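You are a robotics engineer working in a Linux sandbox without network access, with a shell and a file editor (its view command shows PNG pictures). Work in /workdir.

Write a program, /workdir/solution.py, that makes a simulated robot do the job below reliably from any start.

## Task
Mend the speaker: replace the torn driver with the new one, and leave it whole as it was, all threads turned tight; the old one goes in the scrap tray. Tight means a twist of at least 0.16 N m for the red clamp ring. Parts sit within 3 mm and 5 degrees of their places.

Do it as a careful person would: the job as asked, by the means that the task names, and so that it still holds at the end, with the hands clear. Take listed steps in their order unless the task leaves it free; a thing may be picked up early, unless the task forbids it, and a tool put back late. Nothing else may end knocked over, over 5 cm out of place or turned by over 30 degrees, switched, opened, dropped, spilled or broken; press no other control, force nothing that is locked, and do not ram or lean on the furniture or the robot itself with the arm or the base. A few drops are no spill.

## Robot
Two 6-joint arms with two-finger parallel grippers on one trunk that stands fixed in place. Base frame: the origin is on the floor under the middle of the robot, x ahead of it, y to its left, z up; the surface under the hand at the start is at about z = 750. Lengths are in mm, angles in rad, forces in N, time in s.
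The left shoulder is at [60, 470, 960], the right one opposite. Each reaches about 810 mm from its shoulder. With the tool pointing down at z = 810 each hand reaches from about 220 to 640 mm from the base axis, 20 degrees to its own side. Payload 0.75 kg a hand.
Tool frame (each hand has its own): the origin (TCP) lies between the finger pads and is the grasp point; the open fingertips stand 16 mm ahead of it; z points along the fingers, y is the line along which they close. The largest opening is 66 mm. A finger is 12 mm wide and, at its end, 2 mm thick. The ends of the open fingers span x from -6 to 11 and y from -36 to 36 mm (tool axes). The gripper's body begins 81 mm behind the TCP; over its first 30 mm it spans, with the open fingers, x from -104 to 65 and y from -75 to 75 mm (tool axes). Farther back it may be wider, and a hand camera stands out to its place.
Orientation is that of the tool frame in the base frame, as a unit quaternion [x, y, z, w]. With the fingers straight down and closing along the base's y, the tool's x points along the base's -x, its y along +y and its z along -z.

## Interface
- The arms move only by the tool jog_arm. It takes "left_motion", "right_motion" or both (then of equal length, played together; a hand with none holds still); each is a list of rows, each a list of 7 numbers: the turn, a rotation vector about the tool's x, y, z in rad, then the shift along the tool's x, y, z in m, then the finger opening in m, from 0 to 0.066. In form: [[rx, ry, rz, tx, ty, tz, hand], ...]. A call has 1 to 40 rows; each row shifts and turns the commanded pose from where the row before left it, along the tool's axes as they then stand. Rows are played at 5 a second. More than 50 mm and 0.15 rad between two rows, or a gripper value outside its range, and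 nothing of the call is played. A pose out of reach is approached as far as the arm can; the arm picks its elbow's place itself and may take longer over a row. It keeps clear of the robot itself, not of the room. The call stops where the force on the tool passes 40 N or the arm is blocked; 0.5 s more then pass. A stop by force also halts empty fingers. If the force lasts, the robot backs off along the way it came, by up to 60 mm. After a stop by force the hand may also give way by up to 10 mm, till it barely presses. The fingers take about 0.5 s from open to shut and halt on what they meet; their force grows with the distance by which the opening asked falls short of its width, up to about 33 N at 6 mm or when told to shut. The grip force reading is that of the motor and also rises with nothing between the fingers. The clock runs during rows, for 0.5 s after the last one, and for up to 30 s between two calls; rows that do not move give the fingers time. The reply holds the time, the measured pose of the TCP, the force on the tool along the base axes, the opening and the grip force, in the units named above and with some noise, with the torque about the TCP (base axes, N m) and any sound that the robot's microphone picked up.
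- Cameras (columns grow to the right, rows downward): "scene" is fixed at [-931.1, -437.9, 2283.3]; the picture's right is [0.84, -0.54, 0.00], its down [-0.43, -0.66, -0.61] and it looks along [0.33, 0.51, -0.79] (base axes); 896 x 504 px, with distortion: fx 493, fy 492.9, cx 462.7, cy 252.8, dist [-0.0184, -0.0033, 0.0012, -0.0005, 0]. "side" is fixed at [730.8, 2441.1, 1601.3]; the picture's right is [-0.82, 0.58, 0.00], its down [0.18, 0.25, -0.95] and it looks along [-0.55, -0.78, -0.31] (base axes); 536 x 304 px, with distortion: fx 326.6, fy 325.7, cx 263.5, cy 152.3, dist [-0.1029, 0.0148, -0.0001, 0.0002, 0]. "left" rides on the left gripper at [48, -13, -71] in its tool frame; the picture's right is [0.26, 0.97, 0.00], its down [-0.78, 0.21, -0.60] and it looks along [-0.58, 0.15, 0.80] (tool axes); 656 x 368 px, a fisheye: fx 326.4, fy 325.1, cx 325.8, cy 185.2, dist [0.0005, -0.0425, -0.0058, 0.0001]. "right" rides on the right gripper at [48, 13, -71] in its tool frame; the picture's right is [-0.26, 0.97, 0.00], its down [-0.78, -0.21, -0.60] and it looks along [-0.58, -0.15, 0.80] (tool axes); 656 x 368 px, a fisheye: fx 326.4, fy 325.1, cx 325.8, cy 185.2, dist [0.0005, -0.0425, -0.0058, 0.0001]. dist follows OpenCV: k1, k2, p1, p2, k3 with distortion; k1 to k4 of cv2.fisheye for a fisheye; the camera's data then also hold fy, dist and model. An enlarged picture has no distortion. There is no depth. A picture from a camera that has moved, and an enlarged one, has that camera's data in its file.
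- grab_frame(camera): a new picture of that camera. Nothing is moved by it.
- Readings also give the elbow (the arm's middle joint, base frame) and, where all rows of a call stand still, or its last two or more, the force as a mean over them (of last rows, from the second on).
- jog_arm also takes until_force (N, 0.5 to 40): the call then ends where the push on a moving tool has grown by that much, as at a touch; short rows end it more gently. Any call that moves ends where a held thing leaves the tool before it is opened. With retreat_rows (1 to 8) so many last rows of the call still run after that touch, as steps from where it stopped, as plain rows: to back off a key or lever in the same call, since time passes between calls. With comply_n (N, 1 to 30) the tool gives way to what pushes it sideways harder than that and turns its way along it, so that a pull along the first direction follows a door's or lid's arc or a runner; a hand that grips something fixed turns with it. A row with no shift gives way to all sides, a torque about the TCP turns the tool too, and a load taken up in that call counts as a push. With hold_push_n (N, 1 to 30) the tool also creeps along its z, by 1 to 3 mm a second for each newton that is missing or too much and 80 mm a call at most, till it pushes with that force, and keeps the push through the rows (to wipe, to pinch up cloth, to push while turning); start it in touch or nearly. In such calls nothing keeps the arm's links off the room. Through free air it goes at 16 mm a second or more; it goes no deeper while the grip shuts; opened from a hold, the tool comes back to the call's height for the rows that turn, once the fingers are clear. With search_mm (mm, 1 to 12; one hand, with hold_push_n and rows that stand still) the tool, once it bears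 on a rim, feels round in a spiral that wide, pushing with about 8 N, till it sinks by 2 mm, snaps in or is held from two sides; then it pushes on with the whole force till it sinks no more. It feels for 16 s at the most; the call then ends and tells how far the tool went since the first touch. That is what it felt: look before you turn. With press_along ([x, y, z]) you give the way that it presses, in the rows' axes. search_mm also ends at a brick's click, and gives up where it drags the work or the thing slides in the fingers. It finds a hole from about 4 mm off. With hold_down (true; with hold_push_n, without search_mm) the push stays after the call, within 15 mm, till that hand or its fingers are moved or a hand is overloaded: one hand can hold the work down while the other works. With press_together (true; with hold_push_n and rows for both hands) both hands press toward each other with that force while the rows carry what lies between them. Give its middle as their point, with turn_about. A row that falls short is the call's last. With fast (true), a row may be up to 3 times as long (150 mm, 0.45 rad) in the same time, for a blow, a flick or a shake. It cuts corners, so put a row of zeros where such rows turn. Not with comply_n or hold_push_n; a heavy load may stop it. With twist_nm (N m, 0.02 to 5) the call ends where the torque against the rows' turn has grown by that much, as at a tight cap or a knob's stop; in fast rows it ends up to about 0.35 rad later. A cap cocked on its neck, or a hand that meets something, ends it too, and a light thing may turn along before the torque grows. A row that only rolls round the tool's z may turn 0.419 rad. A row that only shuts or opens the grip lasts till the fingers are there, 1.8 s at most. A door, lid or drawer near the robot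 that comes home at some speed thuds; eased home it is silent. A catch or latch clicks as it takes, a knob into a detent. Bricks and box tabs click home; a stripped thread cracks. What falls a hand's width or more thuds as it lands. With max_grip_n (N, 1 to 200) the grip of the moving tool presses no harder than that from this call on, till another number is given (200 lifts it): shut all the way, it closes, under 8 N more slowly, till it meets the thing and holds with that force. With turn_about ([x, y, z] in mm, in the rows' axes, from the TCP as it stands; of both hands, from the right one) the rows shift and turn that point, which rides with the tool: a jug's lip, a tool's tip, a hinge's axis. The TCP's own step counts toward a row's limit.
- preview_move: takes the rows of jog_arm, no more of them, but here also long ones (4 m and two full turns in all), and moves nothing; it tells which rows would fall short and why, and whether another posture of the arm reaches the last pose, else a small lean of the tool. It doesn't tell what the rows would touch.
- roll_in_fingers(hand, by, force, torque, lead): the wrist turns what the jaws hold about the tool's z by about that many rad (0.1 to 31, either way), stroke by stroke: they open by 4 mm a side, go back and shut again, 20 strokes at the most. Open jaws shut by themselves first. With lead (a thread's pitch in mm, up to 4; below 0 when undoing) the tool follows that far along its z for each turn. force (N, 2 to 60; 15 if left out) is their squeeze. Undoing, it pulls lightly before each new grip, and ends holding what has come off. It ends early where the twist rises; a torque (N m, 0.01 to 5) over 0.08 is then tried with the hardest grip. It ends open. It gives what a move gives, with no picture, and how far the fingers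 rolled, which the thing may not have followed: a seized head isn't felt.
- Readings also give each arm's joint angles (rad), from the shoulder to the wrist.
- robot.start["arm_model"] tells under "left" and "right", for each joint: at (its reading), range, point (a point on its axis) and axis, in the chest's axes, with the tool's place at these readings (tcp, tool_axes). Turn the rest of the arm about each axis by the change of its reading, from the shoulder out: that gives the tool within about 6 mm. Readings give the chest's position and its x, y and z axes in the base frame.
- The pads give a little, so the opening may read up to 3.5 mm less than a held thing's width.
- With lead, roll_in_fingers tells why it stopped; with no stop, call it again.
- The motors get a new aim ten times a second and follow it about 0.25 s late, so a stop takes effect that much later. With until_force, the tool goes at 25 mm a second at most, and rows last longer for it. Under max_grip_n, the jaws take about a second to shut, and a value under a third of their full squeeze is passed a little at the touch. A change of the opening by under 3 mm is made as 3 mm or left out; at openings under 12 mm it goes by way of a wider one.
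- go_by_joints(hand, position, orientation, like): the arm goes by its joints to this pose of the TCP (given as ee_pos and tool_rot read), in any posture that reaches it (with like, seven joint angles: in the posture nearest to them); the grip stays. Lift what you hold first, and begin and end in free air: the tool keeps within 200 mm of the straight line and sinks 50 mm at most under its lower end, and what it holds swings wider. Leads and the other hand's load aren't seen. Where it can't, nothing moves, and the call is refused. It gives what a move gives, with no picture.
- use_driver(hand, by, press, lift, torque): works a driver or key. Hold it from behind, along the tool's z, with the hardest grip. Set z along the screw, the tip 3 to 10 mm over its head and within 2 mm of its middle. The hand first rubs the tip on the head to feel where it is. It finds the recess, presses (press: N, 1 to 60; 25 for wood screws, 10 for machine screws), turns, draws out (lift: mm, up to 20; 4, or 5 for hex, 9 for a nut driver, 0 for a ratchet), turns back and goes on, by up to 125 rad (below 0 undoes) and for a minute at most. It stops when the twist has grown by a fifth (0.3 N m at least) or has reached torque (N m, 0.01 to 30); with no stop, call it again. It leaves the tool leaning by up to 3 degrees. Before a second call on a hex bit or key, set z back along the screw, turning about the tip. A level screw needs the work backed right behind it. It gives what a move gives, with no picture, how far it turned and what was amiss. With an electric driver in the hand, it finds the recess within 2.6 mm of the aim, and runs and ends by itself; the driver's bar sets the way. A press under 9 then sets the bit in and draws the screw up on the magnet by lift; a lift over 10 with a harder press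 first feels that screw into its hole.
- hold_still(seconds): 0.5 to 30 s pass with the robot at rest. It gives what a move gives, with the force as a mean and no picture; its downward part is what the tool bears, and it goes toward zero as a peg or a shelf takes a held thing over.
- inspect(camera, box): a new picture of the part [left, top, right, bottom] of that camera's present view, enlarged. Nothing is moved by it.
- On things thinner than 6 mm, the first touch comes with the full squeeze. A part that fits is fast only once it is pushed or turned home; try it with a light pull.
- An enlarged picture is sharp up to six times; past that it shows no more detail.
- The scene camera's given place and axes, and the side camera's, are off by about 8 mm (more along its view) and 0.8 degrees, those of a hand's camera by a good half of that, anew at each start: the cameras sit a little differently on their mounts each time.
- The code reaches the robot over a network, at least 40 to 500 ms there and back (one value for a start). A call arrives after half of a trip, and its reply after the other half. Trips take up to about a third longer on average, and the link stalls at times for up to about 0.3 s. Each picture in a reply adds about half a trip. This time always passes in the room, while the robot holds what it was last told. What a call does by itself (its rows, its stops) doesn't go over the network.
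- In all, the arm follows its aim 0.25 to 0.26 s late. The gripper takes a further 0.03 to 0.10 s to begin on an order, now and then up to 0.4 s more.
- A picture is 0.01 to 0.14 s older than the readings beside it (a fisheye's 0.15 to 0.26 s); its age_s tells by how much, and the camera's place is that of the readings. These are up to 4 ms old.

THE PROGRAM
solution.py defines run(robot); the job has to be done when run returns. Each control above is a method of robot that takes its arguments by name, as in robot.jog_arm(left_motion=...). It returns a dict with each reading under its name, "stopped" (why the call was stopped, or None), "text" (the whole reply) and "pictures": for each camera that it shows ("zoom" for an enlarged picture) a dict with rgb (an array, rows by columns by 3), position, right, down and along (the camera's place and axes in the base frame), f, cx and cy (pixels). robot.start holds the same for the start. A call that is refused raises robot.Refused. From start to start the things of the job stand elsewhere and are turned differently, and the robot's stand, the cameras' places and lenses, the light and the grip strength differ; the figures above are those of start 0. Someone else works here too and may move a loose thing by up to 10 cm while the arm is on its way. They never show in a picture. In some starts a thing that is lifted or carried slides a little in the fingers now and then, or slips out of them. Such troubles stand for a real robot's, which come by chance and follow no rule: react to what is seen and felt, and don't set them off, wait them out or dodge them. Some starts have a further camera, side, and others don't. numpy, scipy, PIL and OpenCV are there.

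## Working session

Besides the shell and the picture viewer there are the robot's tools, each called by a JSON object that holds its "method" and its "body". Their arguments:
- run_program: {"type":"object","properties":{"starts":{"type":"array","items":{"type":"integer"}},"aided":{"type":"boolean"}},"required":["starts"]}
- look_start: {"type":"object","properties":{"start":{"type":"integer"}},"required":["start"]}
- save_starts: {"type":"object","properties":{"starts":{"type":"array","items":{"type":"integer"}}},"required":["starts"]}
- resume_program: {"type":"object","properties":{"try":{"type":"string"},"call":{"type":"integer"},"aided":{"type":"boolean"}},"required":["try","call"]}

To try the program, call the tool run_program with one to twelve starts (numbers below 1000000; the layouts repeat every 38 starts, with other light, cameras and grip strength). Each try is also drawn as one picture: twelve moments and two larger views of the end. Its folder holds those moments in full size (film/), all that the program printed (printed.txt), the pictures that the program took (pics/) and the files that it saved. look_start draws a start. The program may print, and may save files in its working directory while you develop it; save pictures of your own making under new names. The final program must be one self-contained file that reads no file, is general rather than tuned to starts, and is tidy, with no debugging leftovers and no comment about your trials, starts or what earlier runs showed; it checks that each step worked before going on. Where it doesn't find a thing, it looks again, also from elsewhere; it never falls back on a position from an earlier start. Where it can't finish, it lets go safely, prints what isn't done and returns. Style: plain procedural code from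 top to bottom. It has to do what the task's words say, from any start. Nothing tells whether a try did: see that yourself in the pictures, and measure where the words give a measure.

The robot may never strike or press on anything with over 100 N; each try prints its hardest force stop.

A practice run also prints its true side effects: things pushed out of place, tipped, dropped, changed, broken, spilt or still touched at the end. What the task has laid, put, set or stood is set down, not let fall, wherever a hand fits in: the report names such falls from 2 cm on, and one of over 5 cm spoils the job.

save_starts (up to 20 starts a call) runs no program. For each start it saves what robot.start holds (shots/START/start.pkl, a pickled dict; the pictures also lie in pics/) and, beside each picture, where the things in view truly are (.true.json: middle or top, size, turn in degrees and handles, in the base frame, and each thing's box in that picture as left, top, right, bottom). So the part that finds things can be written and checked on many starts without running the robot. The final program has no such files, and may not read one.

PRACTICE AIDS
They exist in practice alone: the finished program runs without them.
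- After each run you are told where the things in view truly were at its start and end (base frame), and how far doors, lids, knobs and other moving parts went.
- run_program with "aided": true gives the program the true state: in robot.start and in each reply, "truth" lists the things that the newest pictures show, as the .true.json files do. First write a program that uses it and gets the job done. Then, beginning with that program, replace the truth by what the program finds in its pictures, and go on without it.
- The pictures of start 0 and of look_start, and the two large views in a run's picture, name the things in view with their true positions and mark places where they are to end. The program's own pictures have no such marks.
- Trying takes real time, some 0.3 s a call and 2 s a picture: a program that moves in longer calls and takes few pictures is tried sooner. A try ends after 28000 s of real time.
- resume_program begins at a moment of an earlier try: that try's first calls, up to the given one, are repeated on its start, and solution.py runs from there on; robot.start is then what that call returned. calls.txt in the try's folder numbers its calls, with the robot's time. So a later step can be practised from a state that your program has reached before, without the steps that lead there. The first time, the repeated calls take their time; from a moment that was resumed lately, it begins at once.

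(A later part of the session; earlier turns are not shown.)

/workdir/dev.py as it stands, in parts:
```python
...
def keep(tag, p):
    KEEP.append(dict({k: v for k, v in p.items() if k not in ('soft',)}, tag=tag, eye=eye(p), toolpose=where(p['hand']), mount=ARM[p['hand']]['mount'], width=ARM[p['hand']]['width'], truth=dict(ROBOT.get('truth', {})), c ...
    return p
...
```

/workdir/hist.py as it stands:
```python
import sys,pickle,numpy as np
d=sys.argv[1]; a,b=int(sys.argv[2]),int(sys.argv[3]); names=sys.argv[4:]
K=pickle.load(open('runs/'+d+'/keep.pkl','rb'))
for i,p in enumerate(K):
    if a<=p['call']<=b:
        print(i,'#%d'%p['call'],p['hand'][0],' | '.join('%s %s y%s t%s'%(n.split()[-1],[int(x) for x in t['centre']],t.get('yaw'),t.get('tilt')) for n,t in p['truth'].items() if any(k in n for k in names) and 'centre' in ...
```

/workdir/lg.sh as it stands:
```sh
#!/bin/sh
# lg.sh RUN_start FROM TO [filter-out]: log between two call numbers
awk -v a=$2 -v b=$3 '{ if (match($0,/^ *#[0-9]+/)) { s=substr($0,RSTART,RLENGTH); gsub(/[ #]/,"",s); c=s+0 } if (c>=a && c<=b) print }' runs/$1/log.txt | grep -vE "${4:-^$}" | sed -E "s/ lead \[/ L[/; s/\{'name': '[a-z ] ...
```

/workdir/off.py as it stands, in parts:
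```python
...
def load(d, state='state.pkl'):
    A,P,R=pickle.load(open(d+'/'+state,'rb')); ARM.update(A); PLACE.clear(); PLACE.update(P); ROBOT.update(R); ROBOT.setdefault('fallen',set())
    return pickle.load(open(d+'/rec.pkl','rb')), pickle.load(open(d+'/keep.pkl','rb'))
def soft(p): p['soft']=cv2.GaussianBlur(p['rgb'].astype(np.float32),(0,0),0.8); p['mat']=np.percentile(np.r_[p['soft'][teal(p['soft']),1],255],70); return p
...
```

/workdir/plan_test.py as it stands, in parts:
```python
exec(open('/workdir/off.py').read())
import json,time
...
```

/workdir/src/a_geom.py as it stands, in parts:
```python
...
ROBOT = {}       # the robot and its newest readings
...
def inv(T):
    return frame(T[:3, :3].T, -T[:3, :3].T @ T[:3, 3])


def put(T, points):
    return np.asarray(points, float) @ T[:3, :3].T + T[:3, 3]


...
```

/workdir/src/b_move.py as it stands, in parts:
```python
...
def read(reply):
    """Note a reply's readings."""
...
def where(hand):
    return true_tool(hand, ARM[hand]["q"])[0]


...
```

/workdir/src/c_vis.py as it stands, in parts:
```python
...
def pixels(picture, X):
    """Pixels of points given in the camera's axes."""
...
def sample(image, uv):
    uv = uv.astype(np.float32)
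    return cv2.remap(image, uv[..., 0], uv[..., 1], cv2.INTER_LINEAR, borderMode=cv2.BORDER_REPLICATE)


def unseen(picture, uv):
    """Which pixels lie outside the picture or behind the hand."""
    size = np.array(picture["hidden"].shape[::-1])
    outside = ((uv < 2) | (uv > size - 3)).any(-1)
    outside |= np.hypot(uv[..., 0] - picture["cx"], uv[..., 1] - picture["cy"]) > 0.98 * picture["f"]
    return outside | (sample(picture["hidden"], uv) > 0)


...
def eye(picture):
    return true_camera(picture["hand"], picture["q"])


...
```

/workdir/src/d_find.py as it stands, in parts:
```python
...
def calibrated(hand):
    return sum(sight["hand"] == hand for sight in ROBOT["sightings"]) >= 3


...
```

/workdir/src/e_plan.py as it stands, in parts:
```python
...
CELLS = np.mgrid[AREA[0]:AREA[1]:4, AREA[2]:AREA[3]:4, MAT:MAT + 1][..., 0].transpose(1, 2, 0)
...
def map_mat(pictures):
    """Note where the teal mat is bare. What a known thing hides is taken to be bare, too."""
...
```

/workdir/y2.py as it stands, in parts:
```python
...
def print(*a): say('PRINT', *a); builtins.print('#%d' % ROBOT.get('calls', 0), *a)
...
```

```bash
cd /workdir && cat runs/034_start16/printed.txt | tail -30 | cut -c1-200; ls runs/034_start16 | head -30; W=200 ./lg.sh 034_start16 60 135
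```

```text
#101 Once more: the right hand ran into something
#119 Once more: the housing has moved
#132 Once more: the hand came down on something
#146 Once more: the hand came down on something
#159 Once more: the hand came down on something
#172 Once more: the hand came down on something
#185 Once more: the hand came down on something
#198 Once more: the hand came down on something
#211 Once more: the hand came down on something
#224 Once more: the hand came down on something
#237 Once more: the hand came down on something
#237 Stopped: ten attempts have failed. Not done: take the clamp ring off, put the torn driver in the scrap tray, put the new driver in, screw the clamp ring tight, press the grille on, put the speake
calls.txt
cp117.pkl
cp241.pkl
cp37.pkl
film
film.png
keep.pkl
log.txt
pics
printed.txt
rec.pkl
solution.py
state.pkl
#78 <<< calibrate = ({},{},{},{})
#78 t182 >>> find left speaker
 detect speaker pic 31 1.00 1.00 [347.8 41.1 812.8 y-94] moved [ 0.36 0.2 -0.19]
 see speaker 1.0 true [348.0, 40.0, 800.0] top [787.0, 813.0] yaw -95.0 tilt 0 | err [-0.22 1.14] 0.7
#83 moved l [354.2 115.9 857.1] err [0.82 0.32 0.27] [ 0.2 -0.12 0.35] L[ -9 -3 1 6 8 -11] F [2.2, -0.3, 3.1] T [-0.11, 0.1, -0.22] w 66.0 0.0
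 detect speaker pic 32 0.79 1.00 [347.5 40.4 813.6 y-95] moved [ 0.75 -0.2 0.78]
 see speaker 0.79 true [348.0, 40.0, 800.0] top [787.0, 813.0] yaw -95.0 tilt 0 | err [-0.48 0.41] 0.4
#85 moved l [348.1 62.5 834.7] err [-1.3 -0.61 1.05] [ 0.03 -0.08 0.12] L[ 0 1 -17 3 3 0] F [-5.1, 6.2, 3.2] T [-0.08, 0.07, -0.28] w 66.0 0.0
#87 settled l [349.7 62.3 835.8] err [ 0.24 -0.87 2.18] [-0.13 -0.26 0.3 ] L[ 1 -19 -7 -8 3 9] F [5.3, -2.6, -1.8] T [-0.07, 0.07, -0.16] w 66.0 0.1
#88 moved l [350.3 62.3 786.6] err [ 0.84 -0.78 1.02] [-0.21 -0.56 0.01] L[ -8 0 -16 -7 3 4] F [-5.6, 4.6, 5.1] T [-0.12, 0.09, -0.2] w 66.0 0.0
#89 settled l [349.2 63.6 785.1] err [-0.23 0.45 -0.55] [-0.44 0.58 -0. ] L[-7 -5 -6 7 8 -6] F [-6.7, 2.6, 4.1] T [0.16, -0.13, 0.24] w 66.0 0.1
#90 grip 0 l [349.6 63.6 785. ] L[-5 -6 -5 5 6 -4] F [-4.1, 3.7, 5.8] T [0.45, -0.1, 0.14] w 59.5 32.8
 detect speaker pic 33 0.90 0.78 [346.4 42.9 813.5 y-94] moved [-1.66 -1.54 0.69]
 see speaker 0.9 true [348.0, 40.0, 800.0] top [787.0, 813.0] yaw -95.0 tilt 0 | err [-1.63 2.91] 0.8
#93 moved r [345.9 31.9 834.1] err [ 0.4 0.31 -0.66] [-0.04 -0.38 -0.31] L[ 2 -4 -12 -1 2 3] F [-4.7, -8.2, 4.4] T [-0.03, 0.12, 0.19] w 66.0 0.1
#93 settled r [345.9 31.9 834.1] err [ 0.4 0.31 -0.66] [-0.04 -0.38 -0.31] L[ 2 -4 -12 -1 2 3] F [-4.7, -8.2, 4.4] T [-0.03, 0.12, 0.19] w 66.0 0.1
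#94 moved r [345.6 31.9 814.7] err [ 0.02 0.33 -0.12] [-0.28 -0.11 -0.16] L[ -4 -4 -9 16 2 -16] F [-7.1, -6.3, 4.7] T [-0.06, 0.05, 0.16] w 66.0 0.0
#94 settled r [345.6 31.9 814.7] err [ 0.02 0.33 -0.12] [-0.28 -0.11 -0.16] L[ -4 -4 -9 16 2 -16] F [-7.1, -6.3, 4.7] T [-0.06, 0.05, 0.16] w 66.0 0.0
#95 grip 0 r [346.3 31.8 814.5] L[-3 -5 -9 10 1 -8] F [-2.2, -5.4, 5.6] T [-0.23, 0.22, 0.31] w 59.0 32.6
#96 moved r [346.3 31.4 814.7] err [ 0. -0.4 -3.76] [-0.49 0.17 0.02] L[ 1 -40 1 10 4 -8] F [4.0, 6.2, -6.3] T [-0.18, -0.22, -0.12] w 59.0 32.9
#97 moved r [344.2 29.2 814.9] err [-2.11 -2.52 -7.55] [-0.89 0.37 0.01] L[ -1 -41 0 5 7 -2] F [9.9, 12.9, -9.9] T [0.11, -0.25, -0.15] w 59.0 32.9
 #98 jog_arm None ['heard: pop']
#98 moved r [345.9 30.5 821.1] err [-0.32 -1.22 -5.34] [-0.56 0.48 0.01] L[ 0 -42 -8 7 1 -6] F [-1.4, 0.1, -5.2] T [0.02, -0.12, -0.18] w 59.0 32.9
#99 moved r [344.1 28.5 822.2] err [-2.16 -3.28 -8.29] [-0.98 0.75 0.07] L[ 4 -43 0 9 -3 -8] F [7.3, 9.3, -6.2] T [0.0, -0.09, -0.01] w 59.0 32.7
#99 t233 >>> withdraw right
#100 moved r [343.8 27.6 838.9] err [-0.35 -0.91 -6.23] [-0.7 0.48 -0.17] L[ 0 -44 -8 8 4 -11] F [-0.7, -0.7, -6.7] T [0.04, -0.15, -0.15] w 59.0 32.8
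 #101 jog_arm stopped in row 11 (right hand): the force on the tool passed its limit at 40 N (the readings are from after the stop); the commanded pose is now the measured one ['stops so far: 1, the h
PRINT Once more: the right hand ran into something
#101 t238 > clear_hands
#101 t238 >> withdraw right
 #102 jog_arm None ['stops so far: 1, the hardest at 40 N']
#102 moved r [333.4 -22.6 858.7] err [-0.01 0.35 0.21] [-0. -0.1 0.11] L[ 0 -18 -2 0 0 3] F [-5.0, -5.4, 1.6] T [0.04, 0.05, -0.03] w 59.0 33.5
 #103 jog_arm None ['stops so far: 1, the hardest at 40 N']
#103 moved r [328.6 -88.9 864.8] err [-0.88 3.94 6.29] [ 1.04 -0.2 0.05] L[ -7 -23 7 -16 -1 9] F [4.0, 2.9, 0.1] T [0.15, 0.21, 0.06] w 59.0 32.6
 #104 jog_arm None ['stops so far: 1, the hardest at 40 N']
 #105 jog_arm None ['stops so far: 1, the hardest at 40 N']
#105 grip 66 l [329.8 19.8 842.1] L[-32 8 -2 -30 -16 1] F [0.6, 0.4, -5.5] T [0.17, -0.12, 0.03] w 66.0 0.2
 #106 jog_arm None ['stops so far: 1, the hardest at 40 N']
#106 moved l [322.3 4.3 896.4] err [ -7.51 -15.43 31.42] [-3.52 -1.25 -1.25] L[-30 8 2 -22 -16 -3] F [-0.9, 0.0, -6.0] T [0.09, -0.15, 0.24] w 66.0 0.0
 #107 jog_arm None ['stops so far: 1, the hardest at 40 N']
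#107 t252 >> spot_aside right
#107 t252 >>> next_leg old driver [407.8 -220.7 785.0 y-88] (0.00,0.30,0.60)
#107 <<< next_leg = ((left,(0.69,0.00,0),[430.0 32.0 781.0 y-89]),False)
#107 t252 >>> next_leg new driver [348.0 64.8 806.5 y-94] (0.00)
#107 <<< next_leg = ((left,(-0.74,0.00,0),[348.0 64.8 806.5 y-12]),True)
#107 << spot_aside = [478.0 128.0 783.0 y-111]
#107 t252 >> set_down right [478.0 128.0 783.0 y-111]
#107 t252 >>> carry right [478.0 128.0 783.0 y-111]
 #108 jog_arm None ['stops so far: 1, the hardest at 40 N']
#108 moved r [474.8 120. 792. ] err [ 0.17 2.61 -1.91] [-0.2 0. -0.25] L[ -1 -21 18 12 -8 -19] F [-14.8, -17.1, 6.8] T [0.04, 0.07, -0.06] w 59.0 33.1
 see_held True [-6.83 -0.16 8.6 ] tilt 10.5 [479.0 130.1 790.9 y-112] 'centre': [483.0, 129.0, 780.0], 'yaw': -113.0, 'tilt': 9, 'foot_top_z': [757.0, 803.0]}
 #110 jog_arm None ['stops so far: 1, the hardest at 40 N']
#110 moved r [481.2 119.5 846. ] err [ 7.06 1.29 51.84] [ 3.27 -2.8 -0.22] L[ 8 -38 -11 -9 3 11] F [-5.9, -8.8, -2.4] T [0.22, -0.1, -0.05] w 59.0 32.5
 #111 jog_arm None ['stops so far: 1, the hardest at 40 N']
#111 moved r [466.5 109. 785. ] err [-7.67 -9.21 5.89] [ 0.56 -0.64 -0.32] L[ 2 -51 7 3 1 -6] F [16.3, 18.9, -3.2] T [-0.07, 0.13, 0.08] w 59.0 33.0
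#111 t271 >>> let_go right
 #112 jog_arm None ['stops so far: 1, the hardest at 40 N']
 #113 jog_arm None ['stops so far: 1, the hardest at 40 N']
#113 grip 66 r [468.3 110.9 791. ] L[ 0 -31 18 2 -14 0] F [2.3, 2.8, 0.5] T [-0.16, 0.23, 0.03] w 66.0 0.1
 #114 jog_arm None ['stops so far: 1, the hardest at 40 N']
#114 moved r [468.8 110.5 804.2] err [ 0.46 -0.38 -11.87] [-0.86 0.65 -0.14] L[ 0 -86 47 1 -29 -5] F [-1.9, -1.5, -5.3] T [0.23, -0.06, -0.03] w 66.0 0.1
 #115 jog_arm None ['stops so far: 1, the hardest at 40 N']
#115 moved r [468.4 109.9 856. ] err [-0.39 -0.6 -8.97] [-0.36 0.33 0.12] L[ 1 -61 -4 -6 -1 6] F [1.0, 2.7, -5.5] T [0.2, -0.11, 0.01] w 66.0 0.0
#115 t278 >> anchor right
 #116 go_by_joints None ['stops so far: 1, the hardest at 40 N']
 #117 jog_arm None ['stops so far: 1, the hardest at 40 N']
#117 t287 > remove_grille
CHECKPOINT 117
#117 t287 > remove_ring
#117 t287 >> find left housing
 #118 jog_arm None ['stops so far: 1, the hardest at 40 N']
 detect housing pic 35 0.96 0.98 [328.8 14.9 788.4 y-98] moved [ 29.17 -15.45 0.88]
 see housing 0.96 true [330.0, 13.0, 777.0] top [757.0, 797.0] yaw -98.0 tilt 0 | err [-1.17 1.94] 0.3
PRINT Once more: the housing has moved
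#119 t292 > clear_hands
 #120 jog_arm None ['stops so far: 1, the hardest at 40 N']
 #121 jog_arm None ['stops so far: 1, the hardest at 40 N']
#121 grip 66 l [300.8 50.5 931.7] L[-21 -2 20 -18 -5 2] F [0.1, -0.1, -5.6] T [-0.19, -0.23, 0.04] w 66.0 0.0
 #122 jog_arm None ['stops so far: 1, the hardest at 40 N']
#122 moved l [293.8 43.4 943.7] err [-6.98 -7.18 11.95] [-1.6 -0.07 -1.03] L[-21 5 11 -20 0 5] F [3.7, -5.7, -1.9] T [0.27, 0.06, -0.04] w 66.0 0.1
 #123 jog_arm None ['stops so far: 1, the hardest at 40 N']
#123 t302 > remove_ring
#123 t302 >> find left housing
 #124 jog_arm None ['stops so far: 1, the hardest at 40 N']
 detect housing pic 36 0.98 1.00 [328.6 15.6 788.8 y-98] moved [-0.65 -0.35 0.45]
 see housing 0.97 true [330.0, 13.0, 777.0] top [757.0, 797.0] yaw -98.0 tilt 0 | err [-1.44 2.63] 0.2
#125 t308 >> reach_for left ring (0.70,0)
#125 t308 >>> find left ring -1.01
 #126 jog_arm None ['stops so far: 1, the hardest at 40 N']
 detect ring pic 37 0.98 1.00 [331.7 37.3 810.2 y-98] moved [ 0.13 0.18 -0.16]
 see ring 0.98 true [333.0, 35.0, 800.0] top [790.0, 809.0] yaw -98.0 tilt 0 | err [-1.29 2.27] 0.2
 #128 jog_arm None ['stops so far: 1, the hardest at 40 N']
 #129 jog_arm None ['stops so far: 1, the hardest at 40 N']
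#129 moved l [332.2 32.2 860.5] err [ 0.45 -5.02 9.32] [-1. -0.36 0.04] L[-31 36 34 -27 -13 9] F [-1.1, 0.8, 3.2] T [0.14, -0.04, -0.06] w 60.1 0.1
 detect ring pic 38 0.94 1.00 [331.5 37.1 810.2 y-98] moved [ 0.17 -0.21 0.02]
 see ring 0.94 true [333.0, 35.0, 800.0] top [790.0, 809.0] yaw -98.0 tilt 0 | err [-1.52 2.13] 0.2
 #131 jog_arm None ['stops so far: 1, the hardest at 40 N']
#131 moved l [331.1 34.2 843. ] err [-0.43 -2.95 7.79] [-0.85 -0.28 -0.45] L[-32 41 28 -29 -11 5] F [-0.5, -0.1, 3.5] T [0.28, 0.19, 0.03] w 60.1 0.2
 #132 jog_arm None ['stops so far: 1, the hardest at 40 N']
PRINT Once more: the hand came down on something
#132 t317 > clear_hands
 #133 jog_arm None ['stops so far: 1, the hardest at 40 N']
 #134 jog_arm None ['stops so far: 1, the hardest at 40 N']
#134 grip 66 l [326.1 32.2 844.5] L[-27 3 21 -24 -10 2] F [3.0, -4.1, -3.6] T [0.01, -0.05, 0.01] w 66.0 0.0
 #135 jog_arm None ['stops so far: 1, the hardest at 40 N']
#135 moved l [326.2 27.6 878.3] err [ 0.09 -4.61 13.33] [-1.48 -0.33 0.02] L[-24 -2 20 -24 -9 11] F [0.9, 0.6, -5.8] T [-0.22, -0.22, -0.02] w 66.0 0.1
```

```bash
cd /workdir && cat > /tmp/r.py <<'E'
import pickle,sys
R=pickle.load(open('runs/%s/rec.pkl'%sys.argv[1],'rb'))
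a,b=int(sys.argv[2]),int(sys.argv[3])
for r in R:
    if a<=r['call']<=b:
        print(r['call'],r['n'],'t',r['time'],'L',r['left_ee_pos'],r['left_force'],r['left_finger_gap'],r['left_elbow'],'R',r['right_ee_pos'],r['right_force'],r['right_finger_gap'],r['right_elbow'])
E
cp /tmp/r.py rc.py; python3 rc.py 034_start16 98 107; grep -n "#101" runs/034_start16/log.txt | cut -c1-600; sed -n 99,103p runs/034_start16/calls.txt | cut -c1-400; python3 hist.py 034_start16 90 125 housing grille
```

```text
98 jog_arm t 230.9 L [353.3, 64.9, 783.1] [-1.9, -1.3, 2.7] 59.5 [234.0, 323.1, 1164.0] R [348.7, 27.0, 821.3] [-1.4, 0.1, -5.2] 59.0 [200.9, -290.0, 1163.0]
99 jog_arm t 232.9 L [353.7, 65.1, 783.2] [-2.7, -1.3, 4.0] 59.5 [234.0, 323.1, 1164.0] R [346.8, 24.9, 822.4] [7.3, 9.3, -6.2] 59.0 [200.0, -290.9, 1164.9]
100 jog_arm t 235.2 L [353.8, 65.2, 783.2] [-2.4, -0.8, 3.2] 59.5 [234.0, 323.1, 1164.0] R [346.5, 24.0, 839.1] [-0.7, -0.7, -6.7] 59.0 [194.9, -297.0, 1173.0]
101 jog_arm t 238.0 L [347.9, 44.5, 810.3] [-1.1, -0.6, -0.2] 59.3 [223.1, 323.1, 1172.8] R [335.4, -26.6, 858.4] [-4.7, -7.4, 1.9] 59.0 [181.9, -332.0, 1203.9]
102 jog_arm t 239.2 L [347.9, 44.5, 810.4] [-1.0, 0.3, -0.6] 59.3 [223.1, 323.1, 1172.8] R [335.4, -26.2, 858.6] [-5.0, -5.4, 1.6] 59.0 [181.9, -332.0, 1203.9]
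103 jog_arm t 242.0 L [345.7, 38.0, 820.7] [0.4, -3.4, 4.4] 59.5 [219.0, 323.1, 1176.0] R [329.7, -92.4, 864.6] [4.0, 2.9, 0.1] 59.0 [172.9, -370.2, 1225.9]
104 jog_arm t 243.1 L [334.8, 24.2, 835.9] [-0.7, 0.6, -9.1] 59.3 [212.0, 322.0, 1180.0] R [330.1, -93.5, 863.7] [2.9, 2.8, -0.1] 59.0 [172.9, -370.2, 1225.9]
105 jog_arm t 243.9 L [335.8, 22.9, 840.5] [0.6, 0.4, -5.5] 66.0 [211.0, 322.9, 1182.0] R [330.0, -93.7, 863.6] [1.5, 2.2, 0.0] 59.0 [172.9, -370.2, 1225.9]
106 jog_arm t 245.5 L [328.8, 6.7, 895.4] [-0.9, 0.0, -6.0] 66.0 [190.9, 335.1, 1202.0] R [329.9, -93.9, 863.3] [2.4, 1.8, 0.0] 59.0 [172.9, -370.2, 1225.9]
107 jog_arm t 251.7 L [334.0, 315.3, 973.7] [8.6, -5.1, 0.5] 66.0 [73.0, 464.1, 1266.0] R [329.8, -94.7, 862.5] [0.7, 0.3, -0.5] 59.0 [172.9, -370.2, 1225.9]
111:   #101 jog_arm stopped in row 11 (right hand): the force on the tool passed its limit at 40 N (the readings are from after the stop); the commanded pose is now the measured one ['stops so far: 1, the hardest at 40 N', 'stopped in row 11 (right hand): the force on the tool passed its limit at 40 N (the readings are from after the stop); the commanded pose is now the measured one']
113:#101 t238 > clear_hands
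114:#101 t238 >> withdraw right
99 232.9 s jog_arm
100 235.2 s jog_arm
101 238.0 s jog_arm
102 239.2 s jog_arm
103 242.0 s jog_arm
33 #92 r housing [348, 40, 777] y-95.0 t0 | grille [348, 40, 800] y-95.0 t0
34 #109 r housing [330, 13, 777] y-98.0 t0 | grille [483, 129, 780] y-113.0 t9
35 #119 l housing [330, 13, 777] y-98.0 t0 | grille [475, 118, 770] y-112.0 t0
36 #125 l housing [330, 13, 777] y-98.0 t0 | grille [475, 118, 770] y-112.0 t0
```

View /workdir/runs/034_start16/film.png

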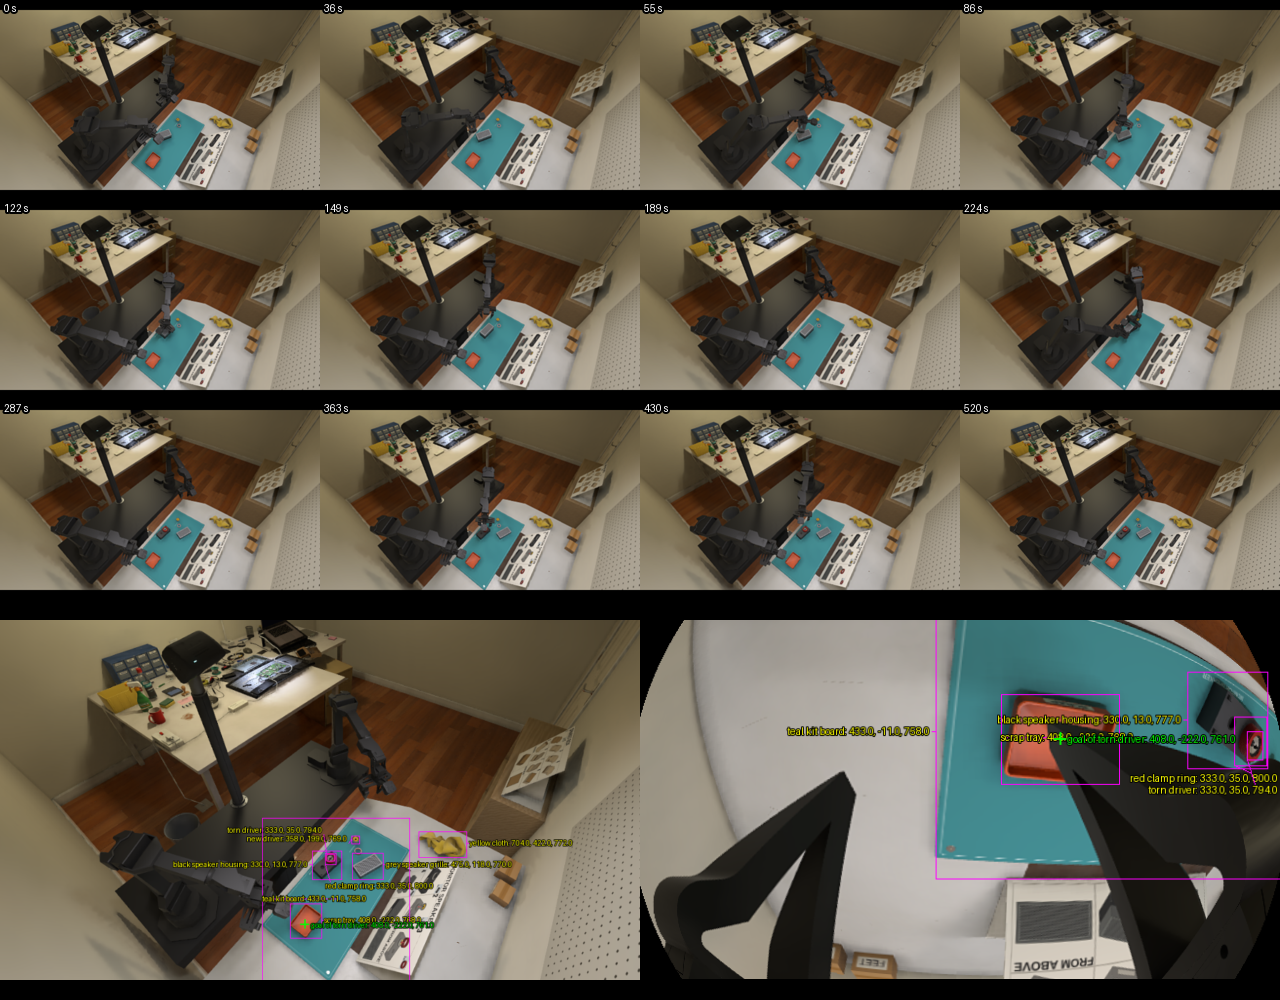

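```bash
cd /workdir && for d in runs/034_start* runs/031_start*; do echo -n "$d "; awk '/heard: pop/{f=1} f&&/see_held/{print; exit}' $d/log.txt | cut -c1-70; done; cat runs/034_start21/printed.txt | head -8 | cut -c1-200;  W=160 ./lg.sh 034_start21 225 290 'jog_arm None|moved|settled' | head -60
```

```text
runs/034_start14       see_held True [-9.64 -0.27  9.67] tilt 1.1 [391.8 136.9 841.6 y-
runs/034_start15       see_held True [-10.35  -1.13  11.28] tilt 1.4 [338.6 -20.2 846.0
runs/034_start16       see_held True [-6.83 -0.16  8.6 ] tilt 10.5 [479.0 130.1 790.9 y
runs/034_start17       see_held True [-7.98 -0.37  8.88] tilt 1.1 [342.6 -133.1 844.6 y
runs/034_start18       see_held False [-7.07 -0.11  8.37] tilt 0.2 [380.1 141.3 845.4 y
runs/034_start19       see_held True [-7.89  0.44 16.37] tilt 2.4 [425.9 109.7 838.0 y-
runs/034_start20       see_held True [-10.09  -0.47  11.73] tilt 1.0 [342.9 -129.8 845.
runs/034_start21       see_held False [-8.44 -0.45  7.88] tilt 0.9 [375.6 151.9 844.4 y
runs/034_start22       see_held True [-6.35  0.51 10.93] tilt 1.4 [361.2 -144.7 842.9 y
runs/034_start23       see_held True [-7.33 -0.26  7.85] tilt 1.2 [384.8 -159.3 844.3 y
runs/034_start24       see_held True [-11.51   0.24  12.1 ] tilt 0.7 [336.7 -40.0 841.8
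runs/034_start9       see_held False [  5.11  -0.47 -20.37] tilt 0.7 [405.6 93.8 824.0
runs/031_start1       see_held True [-7.57  0.04  8.57] tilt 0.8 [346.8 -138.0 847.5 y
runs/031_start10       see_held True [  4.36   0.25 -18.71] tilt 0.7 [458.8 -83.9 814.1
runs/031_start11       see_held True [-8.32  0.08 11.63] tilt 0.6 [451.5 125.7 843.1 y-
runs/031_start12       see_held False [-7.59  0.45  8.6 ] tilt 0.6 [401.4 149.3 843.6 y
runs/031_start13       see_held True [-6.82  0.32  7.88] tilt 0.5 [440.1 110.4 843.5 y-
runs/031_start7       see_held True [-5.04  0.    6.34] tilt 3.1 [455.8 -114.5 875.2 y
runs/031_start8       see_held True [  2.87   1.27 -19.03] tilt 0.7 [445.6 -77.3 813.7
runs/031_start9 #220 Once more: the old driver slipped out of the fingers
#287 Once more: the new driver slipped out of the fingers
#298 Once more: no hand can take the new driver as it lies
#304 Once more: no hand can take the new driver as it lies
#310 Once more: no hand can take the new driver as it lies
#316 Once more: no hand can take the new driver as it lies
#322 Once more: no hand can take the new driver as it lies
#328 Once more: no hand can take the new driver as it lies
#226 t514 >>> look_for housing
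 see housing 0.96 true [391.0, 80.0, 777.0] top [757.0, 797.0] yaw -82.0 tilt 0 | err [-2.66 3.54] 0.6
#228 t517 > scrap_old_driver
#228 t517 >> next_leg old driver [406.7 -203.3 787.0 y-89] (0.00,0.30,0.60)
#228 << next_leg = ((right,(2.70,0.00,0),[406.7 -203.3 787.0 y-117]),True)
#228 t517 >> find right tray 0.66
 see tray 1.0 true [407.0, -206.0, 768.0] top [757.0, 779.0] yaw -90.0 tilt 0 | err [-0.43 3.06] 0.9
#231 t526 >> reach_for right old driver (2.70,0.00,0)
#231 t526 >>> find right old driver 1.07
 see old driver 0.97 true [321.0, 6.0, 769.0] top [757.0, 781.0] yaw -91.0 tilt 0 | err [-1.51 1.27] -2.5
 see old driver 0.95 true [321.0, 6.0, 769.0] top [757.0, 781.0] yaw -91.0 tilt 0 | err [-1.38 1.61] -2.5
#239 grip 0 r [320.9 11. 792. ] L[-2 -9 1 2 -4 -1] F [-4.7, -7.9, 3.9] T [0.2, 0.03, 0.0] w 34.3 33.3
 see_held True [2.88 0.13 9.32] tilt 0.2 [319.4 8.5 782.6 y-94] 'centre': [320.0, 6.0, 769.0], 'yaw': -91.0, 'tilt': 0, 'foot_top_z': [757.0, 781.0]}
#240 t541 >> carry right [406.6 -202.9 787.0 y-117]
 see tray 0.97 true [407.0, -206.0, 768.0] top [757.0, 779.0] yaw -90.0 tilt 0 | err [-0.27 3.28] 0.8
#243 t550 >> set_down right [406.7 -202.7 787.0 y-118]
#243 t550 >>> carry right [406.7 -202.7 787.0 y-118]
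 see_held True [2.82 0.13 9.47] tilt 0.2 [407.5 -202.6 813.8 y-117] 'centre': [408.0, -206.0, 800.0], 'yaw': -115.0, 'tilt': 0, 'foot_top_z': [788.0, 812.0]}
#247 t558 >>> let_go right
#249 grip 54 r [ 410.9 -200.4 796.5] L[ -1 -24 -6 -2 0 0] F [2.0, 1.5, -0.1] T [-0.18, 0.15, 0.0] w 54.5 0.1
#250 t563 >> looks_seated right old driver (36,26,12)
 see tray 1.0 true [408.0, -205.0, 768.0] top [757.0, 779.0] yaw -90.0 tilt 0 | err [-0.83 2.59] 0.9
 see old driver 0.85 true [408.0, -205.0, 773.0] top [761.0, 785.0] yaw -115.0 tilt 0 | err [-0.73 2.72] -2.6
#254 << looks_seated = True
CHECKPOINT 254
#254 t567 > insert_new_driver
#254 t567 >> next_leg new driver [385.1 105.3 808.1 y-81] (0.00)
#254 << next_leg = ((right,(0.95,0.00,0),[322.0 8.0 781.0 y7]),False)
#254 t567 >> reach_for right new driver (0.95,0.00,0)
#254 t567 >>> find right new driver 0.95
 see new driver 0.92 true [364.0, -50.0, 769.0] top [757.0, 781.0] yaw 9.0 tilt 0 | err [-1.07 1.85] -9.0
 see new driver 0.94 true [364.0, -50.0, 769.0] top [757.0, 781.0] yaw 9.0 tilt 0 | err [-0.87 1.91] -9.0
#263 grip 0 r [365.7 -45.5 791.6] L[ -1 -25 -7 -1 -3 1] F [-1.5, -0.9, -0.2] T [-0.05, 0.04, -0.02] w 34.3 33.2
 see_held True [2.32 0.17 8.65] tilt 0.3 [364.2 -47.2 782.9 y-0] 'centre': [365.0, -50.0, 769.0], 'yaw': 8.0, 'tilt': 0, 'foot_top_z': [757.0, 781.0]}
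#264 t583 >> set_down right [322.0 8.0 781.0 y7]
#264 t583 >>> carry right [322.0 8.0 781.0 y7]
 see_held True [2.26 0.13 8.75] tilt 0.4 [321.0 7.7 793.4 y7] 'centre': [322.0, 5.0, 780.0], 'yaw': 15.0, 'tilt': 0, 'foot_top_z': [768.0, 792.0]}
#269 t593 >>> let_go right
#271 grip 54 r [322.8 10.9 791.4] L[ -1 -22 -9 1 2 -3] F [0.9, 2.1, -0.1] T [-0.03, -0.03, 0.04] w 54.5 0.0
#272 t598 >> next_leg new driver [385.1 105.3 808.1 y-81] (0.00)
#272 << next_leg = ((left,(-0.77,0.00,0),[385.1 105.3 808.1 y-4]),True)
#272 t598 >> find left housing -0.84
 see housing 0.96 true [391.0, 80.0, 777.0] top [757.0, 797.0] yaw -82.0 tilt 0 | err [-2.59 3.35] 0.5
#276 t612 >> reach_for left new driver (-0.77,0.00,0)
#276 t612 >>> find left new driver -0.65
 see new driver 1.0 true [323.0, 6.0, 769.0] top [757.0, 781.0] yaw 15.0 tilt 0 | err [-1.11 2.77] -8.3
 see new driver 0.98 true [323.0, 6.0, 769.0] top [757.0, 781.0] yaw 15.0 tilt 0 | err [-0.98 2.61] -8.3
#284 grip 0 l [324.7 6.8 790.3] L[ -5 -11 -19 -8 11 -3] F [-2.8, 6.1, 4.9] T [-0.05, -0.07, 0.02] w 34.3 32.6
 see_held True [3.21 0.07 8.04] tilt 0.1 [322.2 8.8 782.3 y7] 'centre': [323.0, 7.0, 769.0], 'yaw': 15.0, 'tilt': 0, 'foot_top_z': [757.0, 781.0]}
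#285 t626 >> fit_in left 15 0
#285 t626 >>> carry left [385.2 105.1 808.0 y19]
 #287 jog_arm stopped in row 8 (left hand): the held thing left the tool; the commanded pose is now the measured one ['stopped in row 8 (left hand): the held th
PRINT Once more: the new driver slipped out of the fingers
#287 t632 > clear_hands
#289 t636 >> anchor left
```

```bash
cd /workdir && for d in runs/034_start*; do echo "$d: $(grep -E '^#' $d/printed.txt | head -6 | cut -c1-70 | sed 's/Once more: //' | tr '\n' ';')"; done; W=170 ./lg.sh 034_start9 36 66 'jog_arm None'
```

```text
runs/034_start14: #392 The speaker is mended.;
runs/034_start15: #424 The speaker is mended.;
runs/034_start16: #101 the right hand ran into something;#119 the housing has moved;#132 the hand came down on something;#146 the hand came down on something;#159 the hand came down on something;#172 the hand came down on something;
runs/034_start17: #380 The speaker is mended.;
runs/034_start18: #206 the old driver is not where it was;#214 the old driver has moved;#444 The speaker is mended.;
runs/034_start19: #427 The speaker is mended.;
runs/034_start20: #414 The speaker is mended.;
runs/034_start21: #220 the old driver slipped out of the fingers;#287 the new driver slipped out of the fingers;#298 no hand can take the new driver as it lies;#304 no hand can take the new driver as it lies;#310 no hand can take the new driver as it lies;#316 no hand can take the new driver as it lies;
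runs/034_start22: #406 The speaker is mended.;
runs/034_start23: #392 The speaker is mended.;
runs/034_start24: #361 The speaker is mended.;
runs/034_start9: #53 something lies where the speaker was to stand;#369 The speaker is mended.;
#38 << calibrate = ({},{},{},{})
#38 t85 >> locate new driver ({},{},{},{})
 detect new driver pic 15 1.00 1.00 [338.0 91.2 774.1 y0] 
 detect new driver pic 15 0.97 0.83 [336.3 92.5 776.6 y-0] 
 detect new driver pic 15 None 
 detect new driver pic 15 None 
 detect new driver pic 15 0.89 1.00 [335.8 96.8 780.0 y0] 
 detect new driver pic 15 None 
#38 t85 >> locate tray ({},{},{},{})
 detect tray pic 15 None 
 detect tray pic 15 1.00 0.68 [416.1 -208.1 784.5 y-90] 
 detect tray pic 15 0.98 0.71 [419.0 -210.3 782.7 y-89] 
 detect tray pic 15 1.00 1.00 [415.8 -214.6 785.5 y-90] 
 detect tray pic 15 1.00 1.00 [417.2 -215.0 784.2 y-90] 
 detect tray pic 15 None 
CHECKPOINT 38
#38 t85 > remove_grille
#38 t85 >> pull_grille
#38 t85 >>> work_spot speaker
#38 <<< work_spot = [406.0 92.0 813.0 y-96]
#38 t85 >>> bring speaker [406.0 92.0 813.0 y-96]
#38 t85 >>>> next_leg speaker [406.0 92.0 813.0 y-96] (0.00,0.30,0.60)
#38 <<<< next_leg = ((left,(0,0.00,0),[406.0 92.0 813.0 y-96]),True)
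#38 t85 >>>> reach_for left speaker (0,0.00,0)
#38 t85 >>>>> find left speaker -1.98
 detect speaker pic 16 1.00 1.00 [511.5 146.8 812.7 y-114] moved [ 0.52 0.62 -0.35]
 see speaker 1.0 true [512.0, 148.0, 800.0] top [787.0, 813.0] yaw -114.0 tilt 0 | err [-0.51 -1.17] 0.2
#43 moved l [509.9 144.1 853.2] err [-0.39 -0.01 -0.43] [0.06 0.26 0.05] L[ 0 -12 11 -2 -12 0] F [4.6, -2.8, 4.9] T [0.12, 0.23, 0.04] w 66.0 0.1
 detect speaker pic 17 0.95 0.74 [511.0 147.4 813.4 y-114] moved [-0.32 -0.69 0.7 ]
 see speaker 0.95 true [512.0, 148.0, 800.0] top [787.0, 813.0] yaw -114.0 tilt 0 | err [-1.01 -0.6 ] 0.4
#45 moved l [509.8 144.4 838. ] err [ 0.05 -0.29 -0.33] [0.06 0.25 0.22] L[ 1 -16 18 -3 -16 2] F [4.5, -3.2, 4.1] T [0.1, 0.21, 0.02] w 66.0 0.1
#45 settled l [509.8 144.4 838. ] err [ 0.05 -0.29 -0.33] [0.06 0.25 0.22] L[ 1 -16 18 -3 -16 2] F [4.5, -3.2, 4.1] T [0.1, 0.21, 0.02] w 66.0 0.1
#46 moved l [509.6 145. 793.9] err [-0.2 0.33 -0.48] [ 0.04 0.2 -0.03] L[ 1 -15 16 -4 -16 -2] F [3.9, -2.8, 3.6] T [0.11, 0.29, 0.04] w 66.0 0.0
#46 settled l [509.6 145. 793.9] err [-0.2 0.33 -0.48] [ 0.04 0.2 -0.03] L[ 1 -15 16 -4 -16 -2] F [3.9, -2.8, 3.6] T [0.11, 0.29, 0.04] w 66.0 0.0
#47 grip 0 l [509.8 145.1 793.5] L[ 1 -14 12 -2 -11 -2] F [-2.5, 1.3, 6.4] T [0.12, 0.08, 0.02] w 59.6 33.5
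 see_held True [ 5.11 -0.47 -20.37] tilt 1.2 [511.4 150.0 813.9 y-114] 'centre': [511.0, 148.0, 800.0], 'yaw': -114.0, 'tilt': 0, 'foot_top_z': [787.0, 813.0]}
#48 t120 >>>> set_down left [406.0 92.0 813.0 y-96]
#48 t120 >>>>> carry left [406.0 92.0 813.0 y-96]
#49 moved l [508.5 146.1 796.5] err [-1.32 0.96 -6.14] [0.46 0.63 0. ] L[ 0 -52 -5 1 -4 -1] F [-7.5, 4.8, -6.3] T [-0.22, -0.16, 0.01] w 59.6 33.1
#50 moved l [405. 89.1 803.6] err [-0.51 1.99 -9.02] [ 0.61 0.35 -0.06] L[ 3 -54 12 7 -6 4] F [12.4, -11.7, -6.4] T [-0.09, -0.2, -0.1] w 61.2 33.8
 see_held False [ 5.11 -0.47 -20.37] tilt 0.7 [405.6 93.8 824.0 y-97] 'centre': [406.0, 96.0, 811.0], 'yaw': -102.0, 'tilt': 1, 'foot_top_z': [797.0, 825.0]}
#52 moved l [403.9 88.7 801.4] err [-1.64 1.64 0.81] [0.25 0.37 0.28] L[ 3 -9 8 3 -16 -4] F [3.3, -3.3, 9.0] T [0.31, 0.53, -0.06] w 61.2 33.1
#53 moved l [405. 88.7 799.3] err [-0.56 1.58 13.73] [-0.1 0.05 -0.15] L[ 5 18 5 -4 -36 1] F [-10.7, 13.5, 20.7] T [0.37, 0.99, -0.04] w 60.7 33.5
PRINT Once more: something lies where the speaker was to stand
#53 t131 > clear_hands
#53 t131 >> spot_aside left
#53 << spot_aside = [418.0 68.0 813.0 y-97]
#53 t131 >> set_down left [418.0 68.0 813.0 y-97]
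#53 t131 >>> carry left [418.0 68.0 813.0 y-97]
#54 moved l [403.5 89. 806.6] err [-1.44 0.32 -6.01] [ 0.28 0.42 -0. ] L[ 0 -56 -11 -1 5 0] F [1.4, -2.0, -9.1] T [-0.2, -0.18, -0.01] w 60.7 32.9
#55 moved l [416.1 64.3 804.5] err [-1.46 1.24 -1.06] [ 0.31 0.23 -0.05] L[ 2 -10 -15 -1 -1 3] F [-12.2, 14.2, -0.1] T [-0.29, -0.08, -0.02] w 60.7 33.3
 see_held False [ 5.11 -0.47 -20.37] tilt 0.4 [416.6 69.1 825.0 y-97] 'centre': [417.0, 70.0, 811.0], 'yaw': -102.0, 'tilt': 5, 'foot_top_z': [793.0, 829.0]}
#57 moved l [418.3 62.5 799.9] err [ 0.77 -0.57 -0.66] [-0.2 0.12 0.32] L[ 0 -14 -8 0 -13 -2] F [-12.0, 13.5, 0.8] T [0.17, 0.08, 0.01] w 60.7 32.2
#58 moved l [418.9 63.2 795.5] err [1.41 0.14 9.92] [-0.33 -0.2 -0.09] L[ 5 5 11 -3 -25 0] F [3.7, -0.5, 19.6] T [0.46, 1.04, -0.1] w 60.5 33.0
#58 t139 >>> let_go left
#60 grip 66 l [419.6 62. 795.5] L[ 1 -29 -1 -1 1 2] F [8.3, -8.9, -0.6] T [0.19, 0.2, 0.01] w 66.0 0.0
#61 moved l [419.5 62.1 838.9] err [-0.02 0.11 -3.56] [0.1 0.24 0.02] L[ 2 -53 -9 -1 2 4] F [-0.6, 0.9, -6.1] T [-0.13, -0.24, -0.01] w 66.0 0.2
#62 moved l [419.2 62.5 862.6] err [-0.32 0.35 -2.39] [0.16 0.15 0.19] L[ 1 -52 -11 0 2 1] F [-1.9, 2.3, -6.2] T [-0.18, -0.19, 0.0] w 66.0 0.1
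#63 t152 > remove_grille
#63 t152 >> pull_grille
#63 t152 >>> find right speaker
 detect speaker pic 21 1.00 1.00 [420.6 69.8 815.5 y-101] moved [-1.74 1.07 -0.38]
 see speaker 1.0 true [421.0, 70.0, 801.0] top [788.0, 814.0] yaw -102.0 tilt 0 | err [-0.38 -0.15] 0.7
```

```bash
cd /workdir && cat view.py; cat off.py; timeout 100 python3 view.py runs/034_start9 3 0.65 16-21; python3 - <<'E'
import pickle
K=pickle.load(open('runs/034_start9/keep.pkl','rb'))
for n,t in K[17]['truth'].items(): print(n,t.get('centre'),t.get('size'),t.get('yaw'))
E
```

```text
import sys,pickle,cv2,numpy as np
exec(open('/workdir/src/a_geom.py').read()); exec(open('/workdir/src/c_vis.py').read())
d=sys.argv[1]; K=pickle.load(open(d+'/keep.pkl','rb')); cols=int(sys.argv[2]); sc=float(sys.argv[3]); tags=[]
for t in sys.argv[4:]:
    tags+= [str(i) for i in range(int(t.split('-')[0]),int(t.split('-')[1])+1)] if '-' in t else [t]
ims=[]
for i,p in enumerate(K):
    if not tags or p['tag'] in tags or str(i) in tags:
        im=cv2.resize(p['rgb'][:,:,::-1].copy(),None,fx=sc,fy=sc,interpolation=cv2.INTER_CUBIC); cv2.putText(im,'%d %s #%s %s'%(i,p['hand'],p['call'],[(n,r is not None) for n,r in p.get('dets',[])]),(3,14),0,0.45,(0,255,255),1)
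        for n,r in p.get('dets',[]):
            if r is not None:
                for u in (pixels(p,put(r[0],r[1][::2,:3]))+0.5)*sc-0.5:
                    if abs(u).max()<5000: cv2.circle(im,(int(u[0]*16),int(u[1]*16)),8,(0,255,0),-1,cv2.LINE_AA,4)
        ims.append(im)
H=max(i.shape[0] for i in ims); W=max(i.shape[1] for i in ims)
rows=[]
for r in range(0,len(ims),cols):
    h=max(i.shape[0] for i in ims[r:r+cols]); row=np.zeros((h,W*cols,3),np.uint8)
    for k,i in enumerate(ims[r:r+cols]): row[:i.shape[0],k*W:k*W+i.shape[1]]=i
    rows.append(row)
cv2.imwrite('/tmp/m.png',np.vstack(rows))
import sys, pickle, glob
for f in sorted(glob.glob('/workdir/src/[a-f]_*.py'))+['/workdir/dev.py']: exec(open(f).read())
def load(d, state='state.pkl'):
    A,P,R=pickle.load(open(d+'/'+state,'rb')); ARM.update(A); PLACE.clear(); PLACE.update(P); ROBOT.update(R); ROBOT.setdefault('fallen',set())
    return pickle.load(open(d+'/rec.pkl','rb')), pickle.load(open(d+'/keep.pkl','rb'))
def soft(p): p['soft']=cv2.GaussianBlur(p['rgb'].astype(np.float32),(0,0),0.8); p['mat']=np.percentile(np.r_[p['soft'][teal(p['soft']),1],255],70); return p
def ortho(p,T,xr,yr,z,sc=6):
    "T: thing pose in camera axes"
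    xs=np.arange(xr[0],xr[1],1/sc); ys=np.arange(yr[1],yr[0],-1/sc); X,Y=np.meshgrid(xs,ys)
    uv=pixels(p,put(T,np.c_[X.ravel(),Y.ravel(),np.full(X.size,z)])).reshape(*X.shape,2)
    return sample(p['rgb'],uv)
def say(*a): pass
black speaker housing [512.0, 148.0, 777.0] [120.0, 60.0, 40.0] -114.0
new driver [337.0, 94.0, 769.0] [36.0, 36.0, 24.0] -32.0
grey speaker grille [512.0, 148.0, 800.0] [120.0, 60.0, 26.0] -114.0
scrap None [94.0, 74.0] -90.0
scrap tray [418.0, -215.0, 768.0] [100.0, 80.0, 22.0] -90.0
teal kit board [448.0, -5.0, 758.0] [640.0, 320.0, 16.0] -90.0
leaflet [737.0, -18.0, 883.0] [420.0, 193.0, 265.0] -93.0
yellow cloth [704.0, 422.0, 772.0] None None
```

View /tmp/m.png

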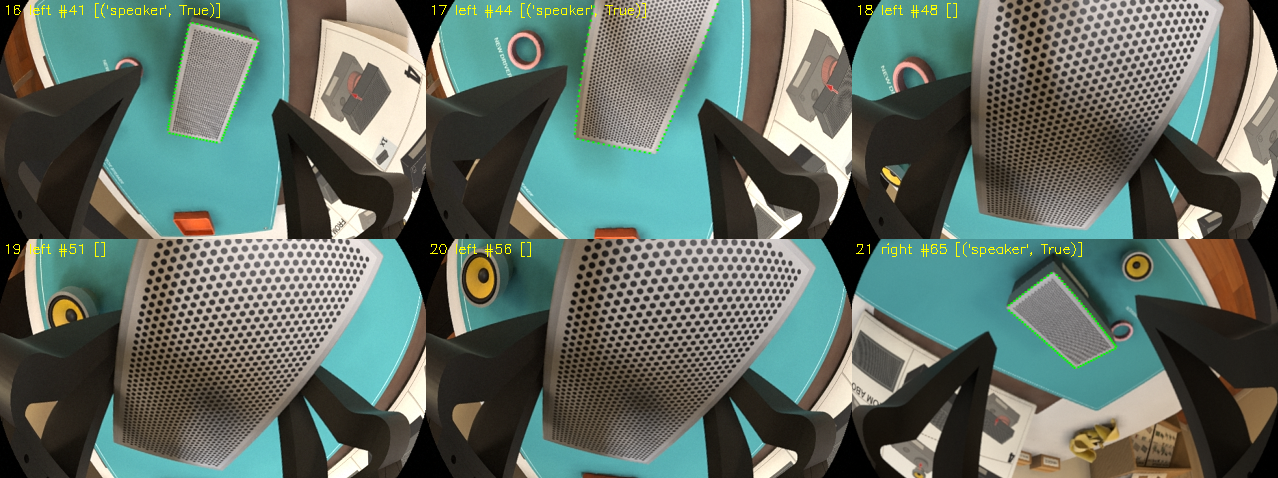

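```bash
cd /workdir && cat > maps.py <<'E'
import sys,glob
exec(open('/workdir/off.py').read())
ims=[]
for d in sorted(glob.glob('runs/034_start*'))+sorted(glob.glob('runs/031_start*')):
    cp=sorted(glob.glob(d+'/cp*.pkl'),key=lambda s:int(s.split('cp')[-1][:-4]))
    if not cp: continue
    R,K=load(d,cp[0].split('/')[-1]); n=ROBOT['calls']
    pics=[soft(p) for p in K if p['call']<=n]
    if len(sys.argv)>1: map_mat(pics)
    acc=np.zeros((*CELLS.shape[:2],3)); w=np.zeros(CELLS.shape[:2])+1e-6
    for p in pics:
        uv=pixels(p,put(inv(eye(p)),CELLS.reshape(-1,3))).reshape(*CELLS.shape[:2],2); s=~unseen(p,uv)*(1 if calibrated(p['hand']) else .1)
        acc+=s[...,None]*sample(p['soft'],uv); w+=s
    im=(acc/w[...,None])[...,::-1].astype(np.uint8)
    m=np.where(ROBOT['bare'][...,None],im,(im*0.4+np.array([150,0,150])).astype(np.uint8))
    t=cv2.resize(m[::-1,::-1],None,fx=1.5,fy=1.5,interpolation=cv2.INTER_NEAREST); cv2.putText(t,d[5:],(3,12),0,.4,(0,255,255),1); ims.append(t)
while len(ims)%4: ims.append(0*ims[0])
cv2.imwrite('/tmp/m.png',np.vstack([np.hstack(ims[i:i+4]) for i in range(0,len(ims),4)]))
E
timeout 300 python3 maps.py
```

```text
(no output)
```

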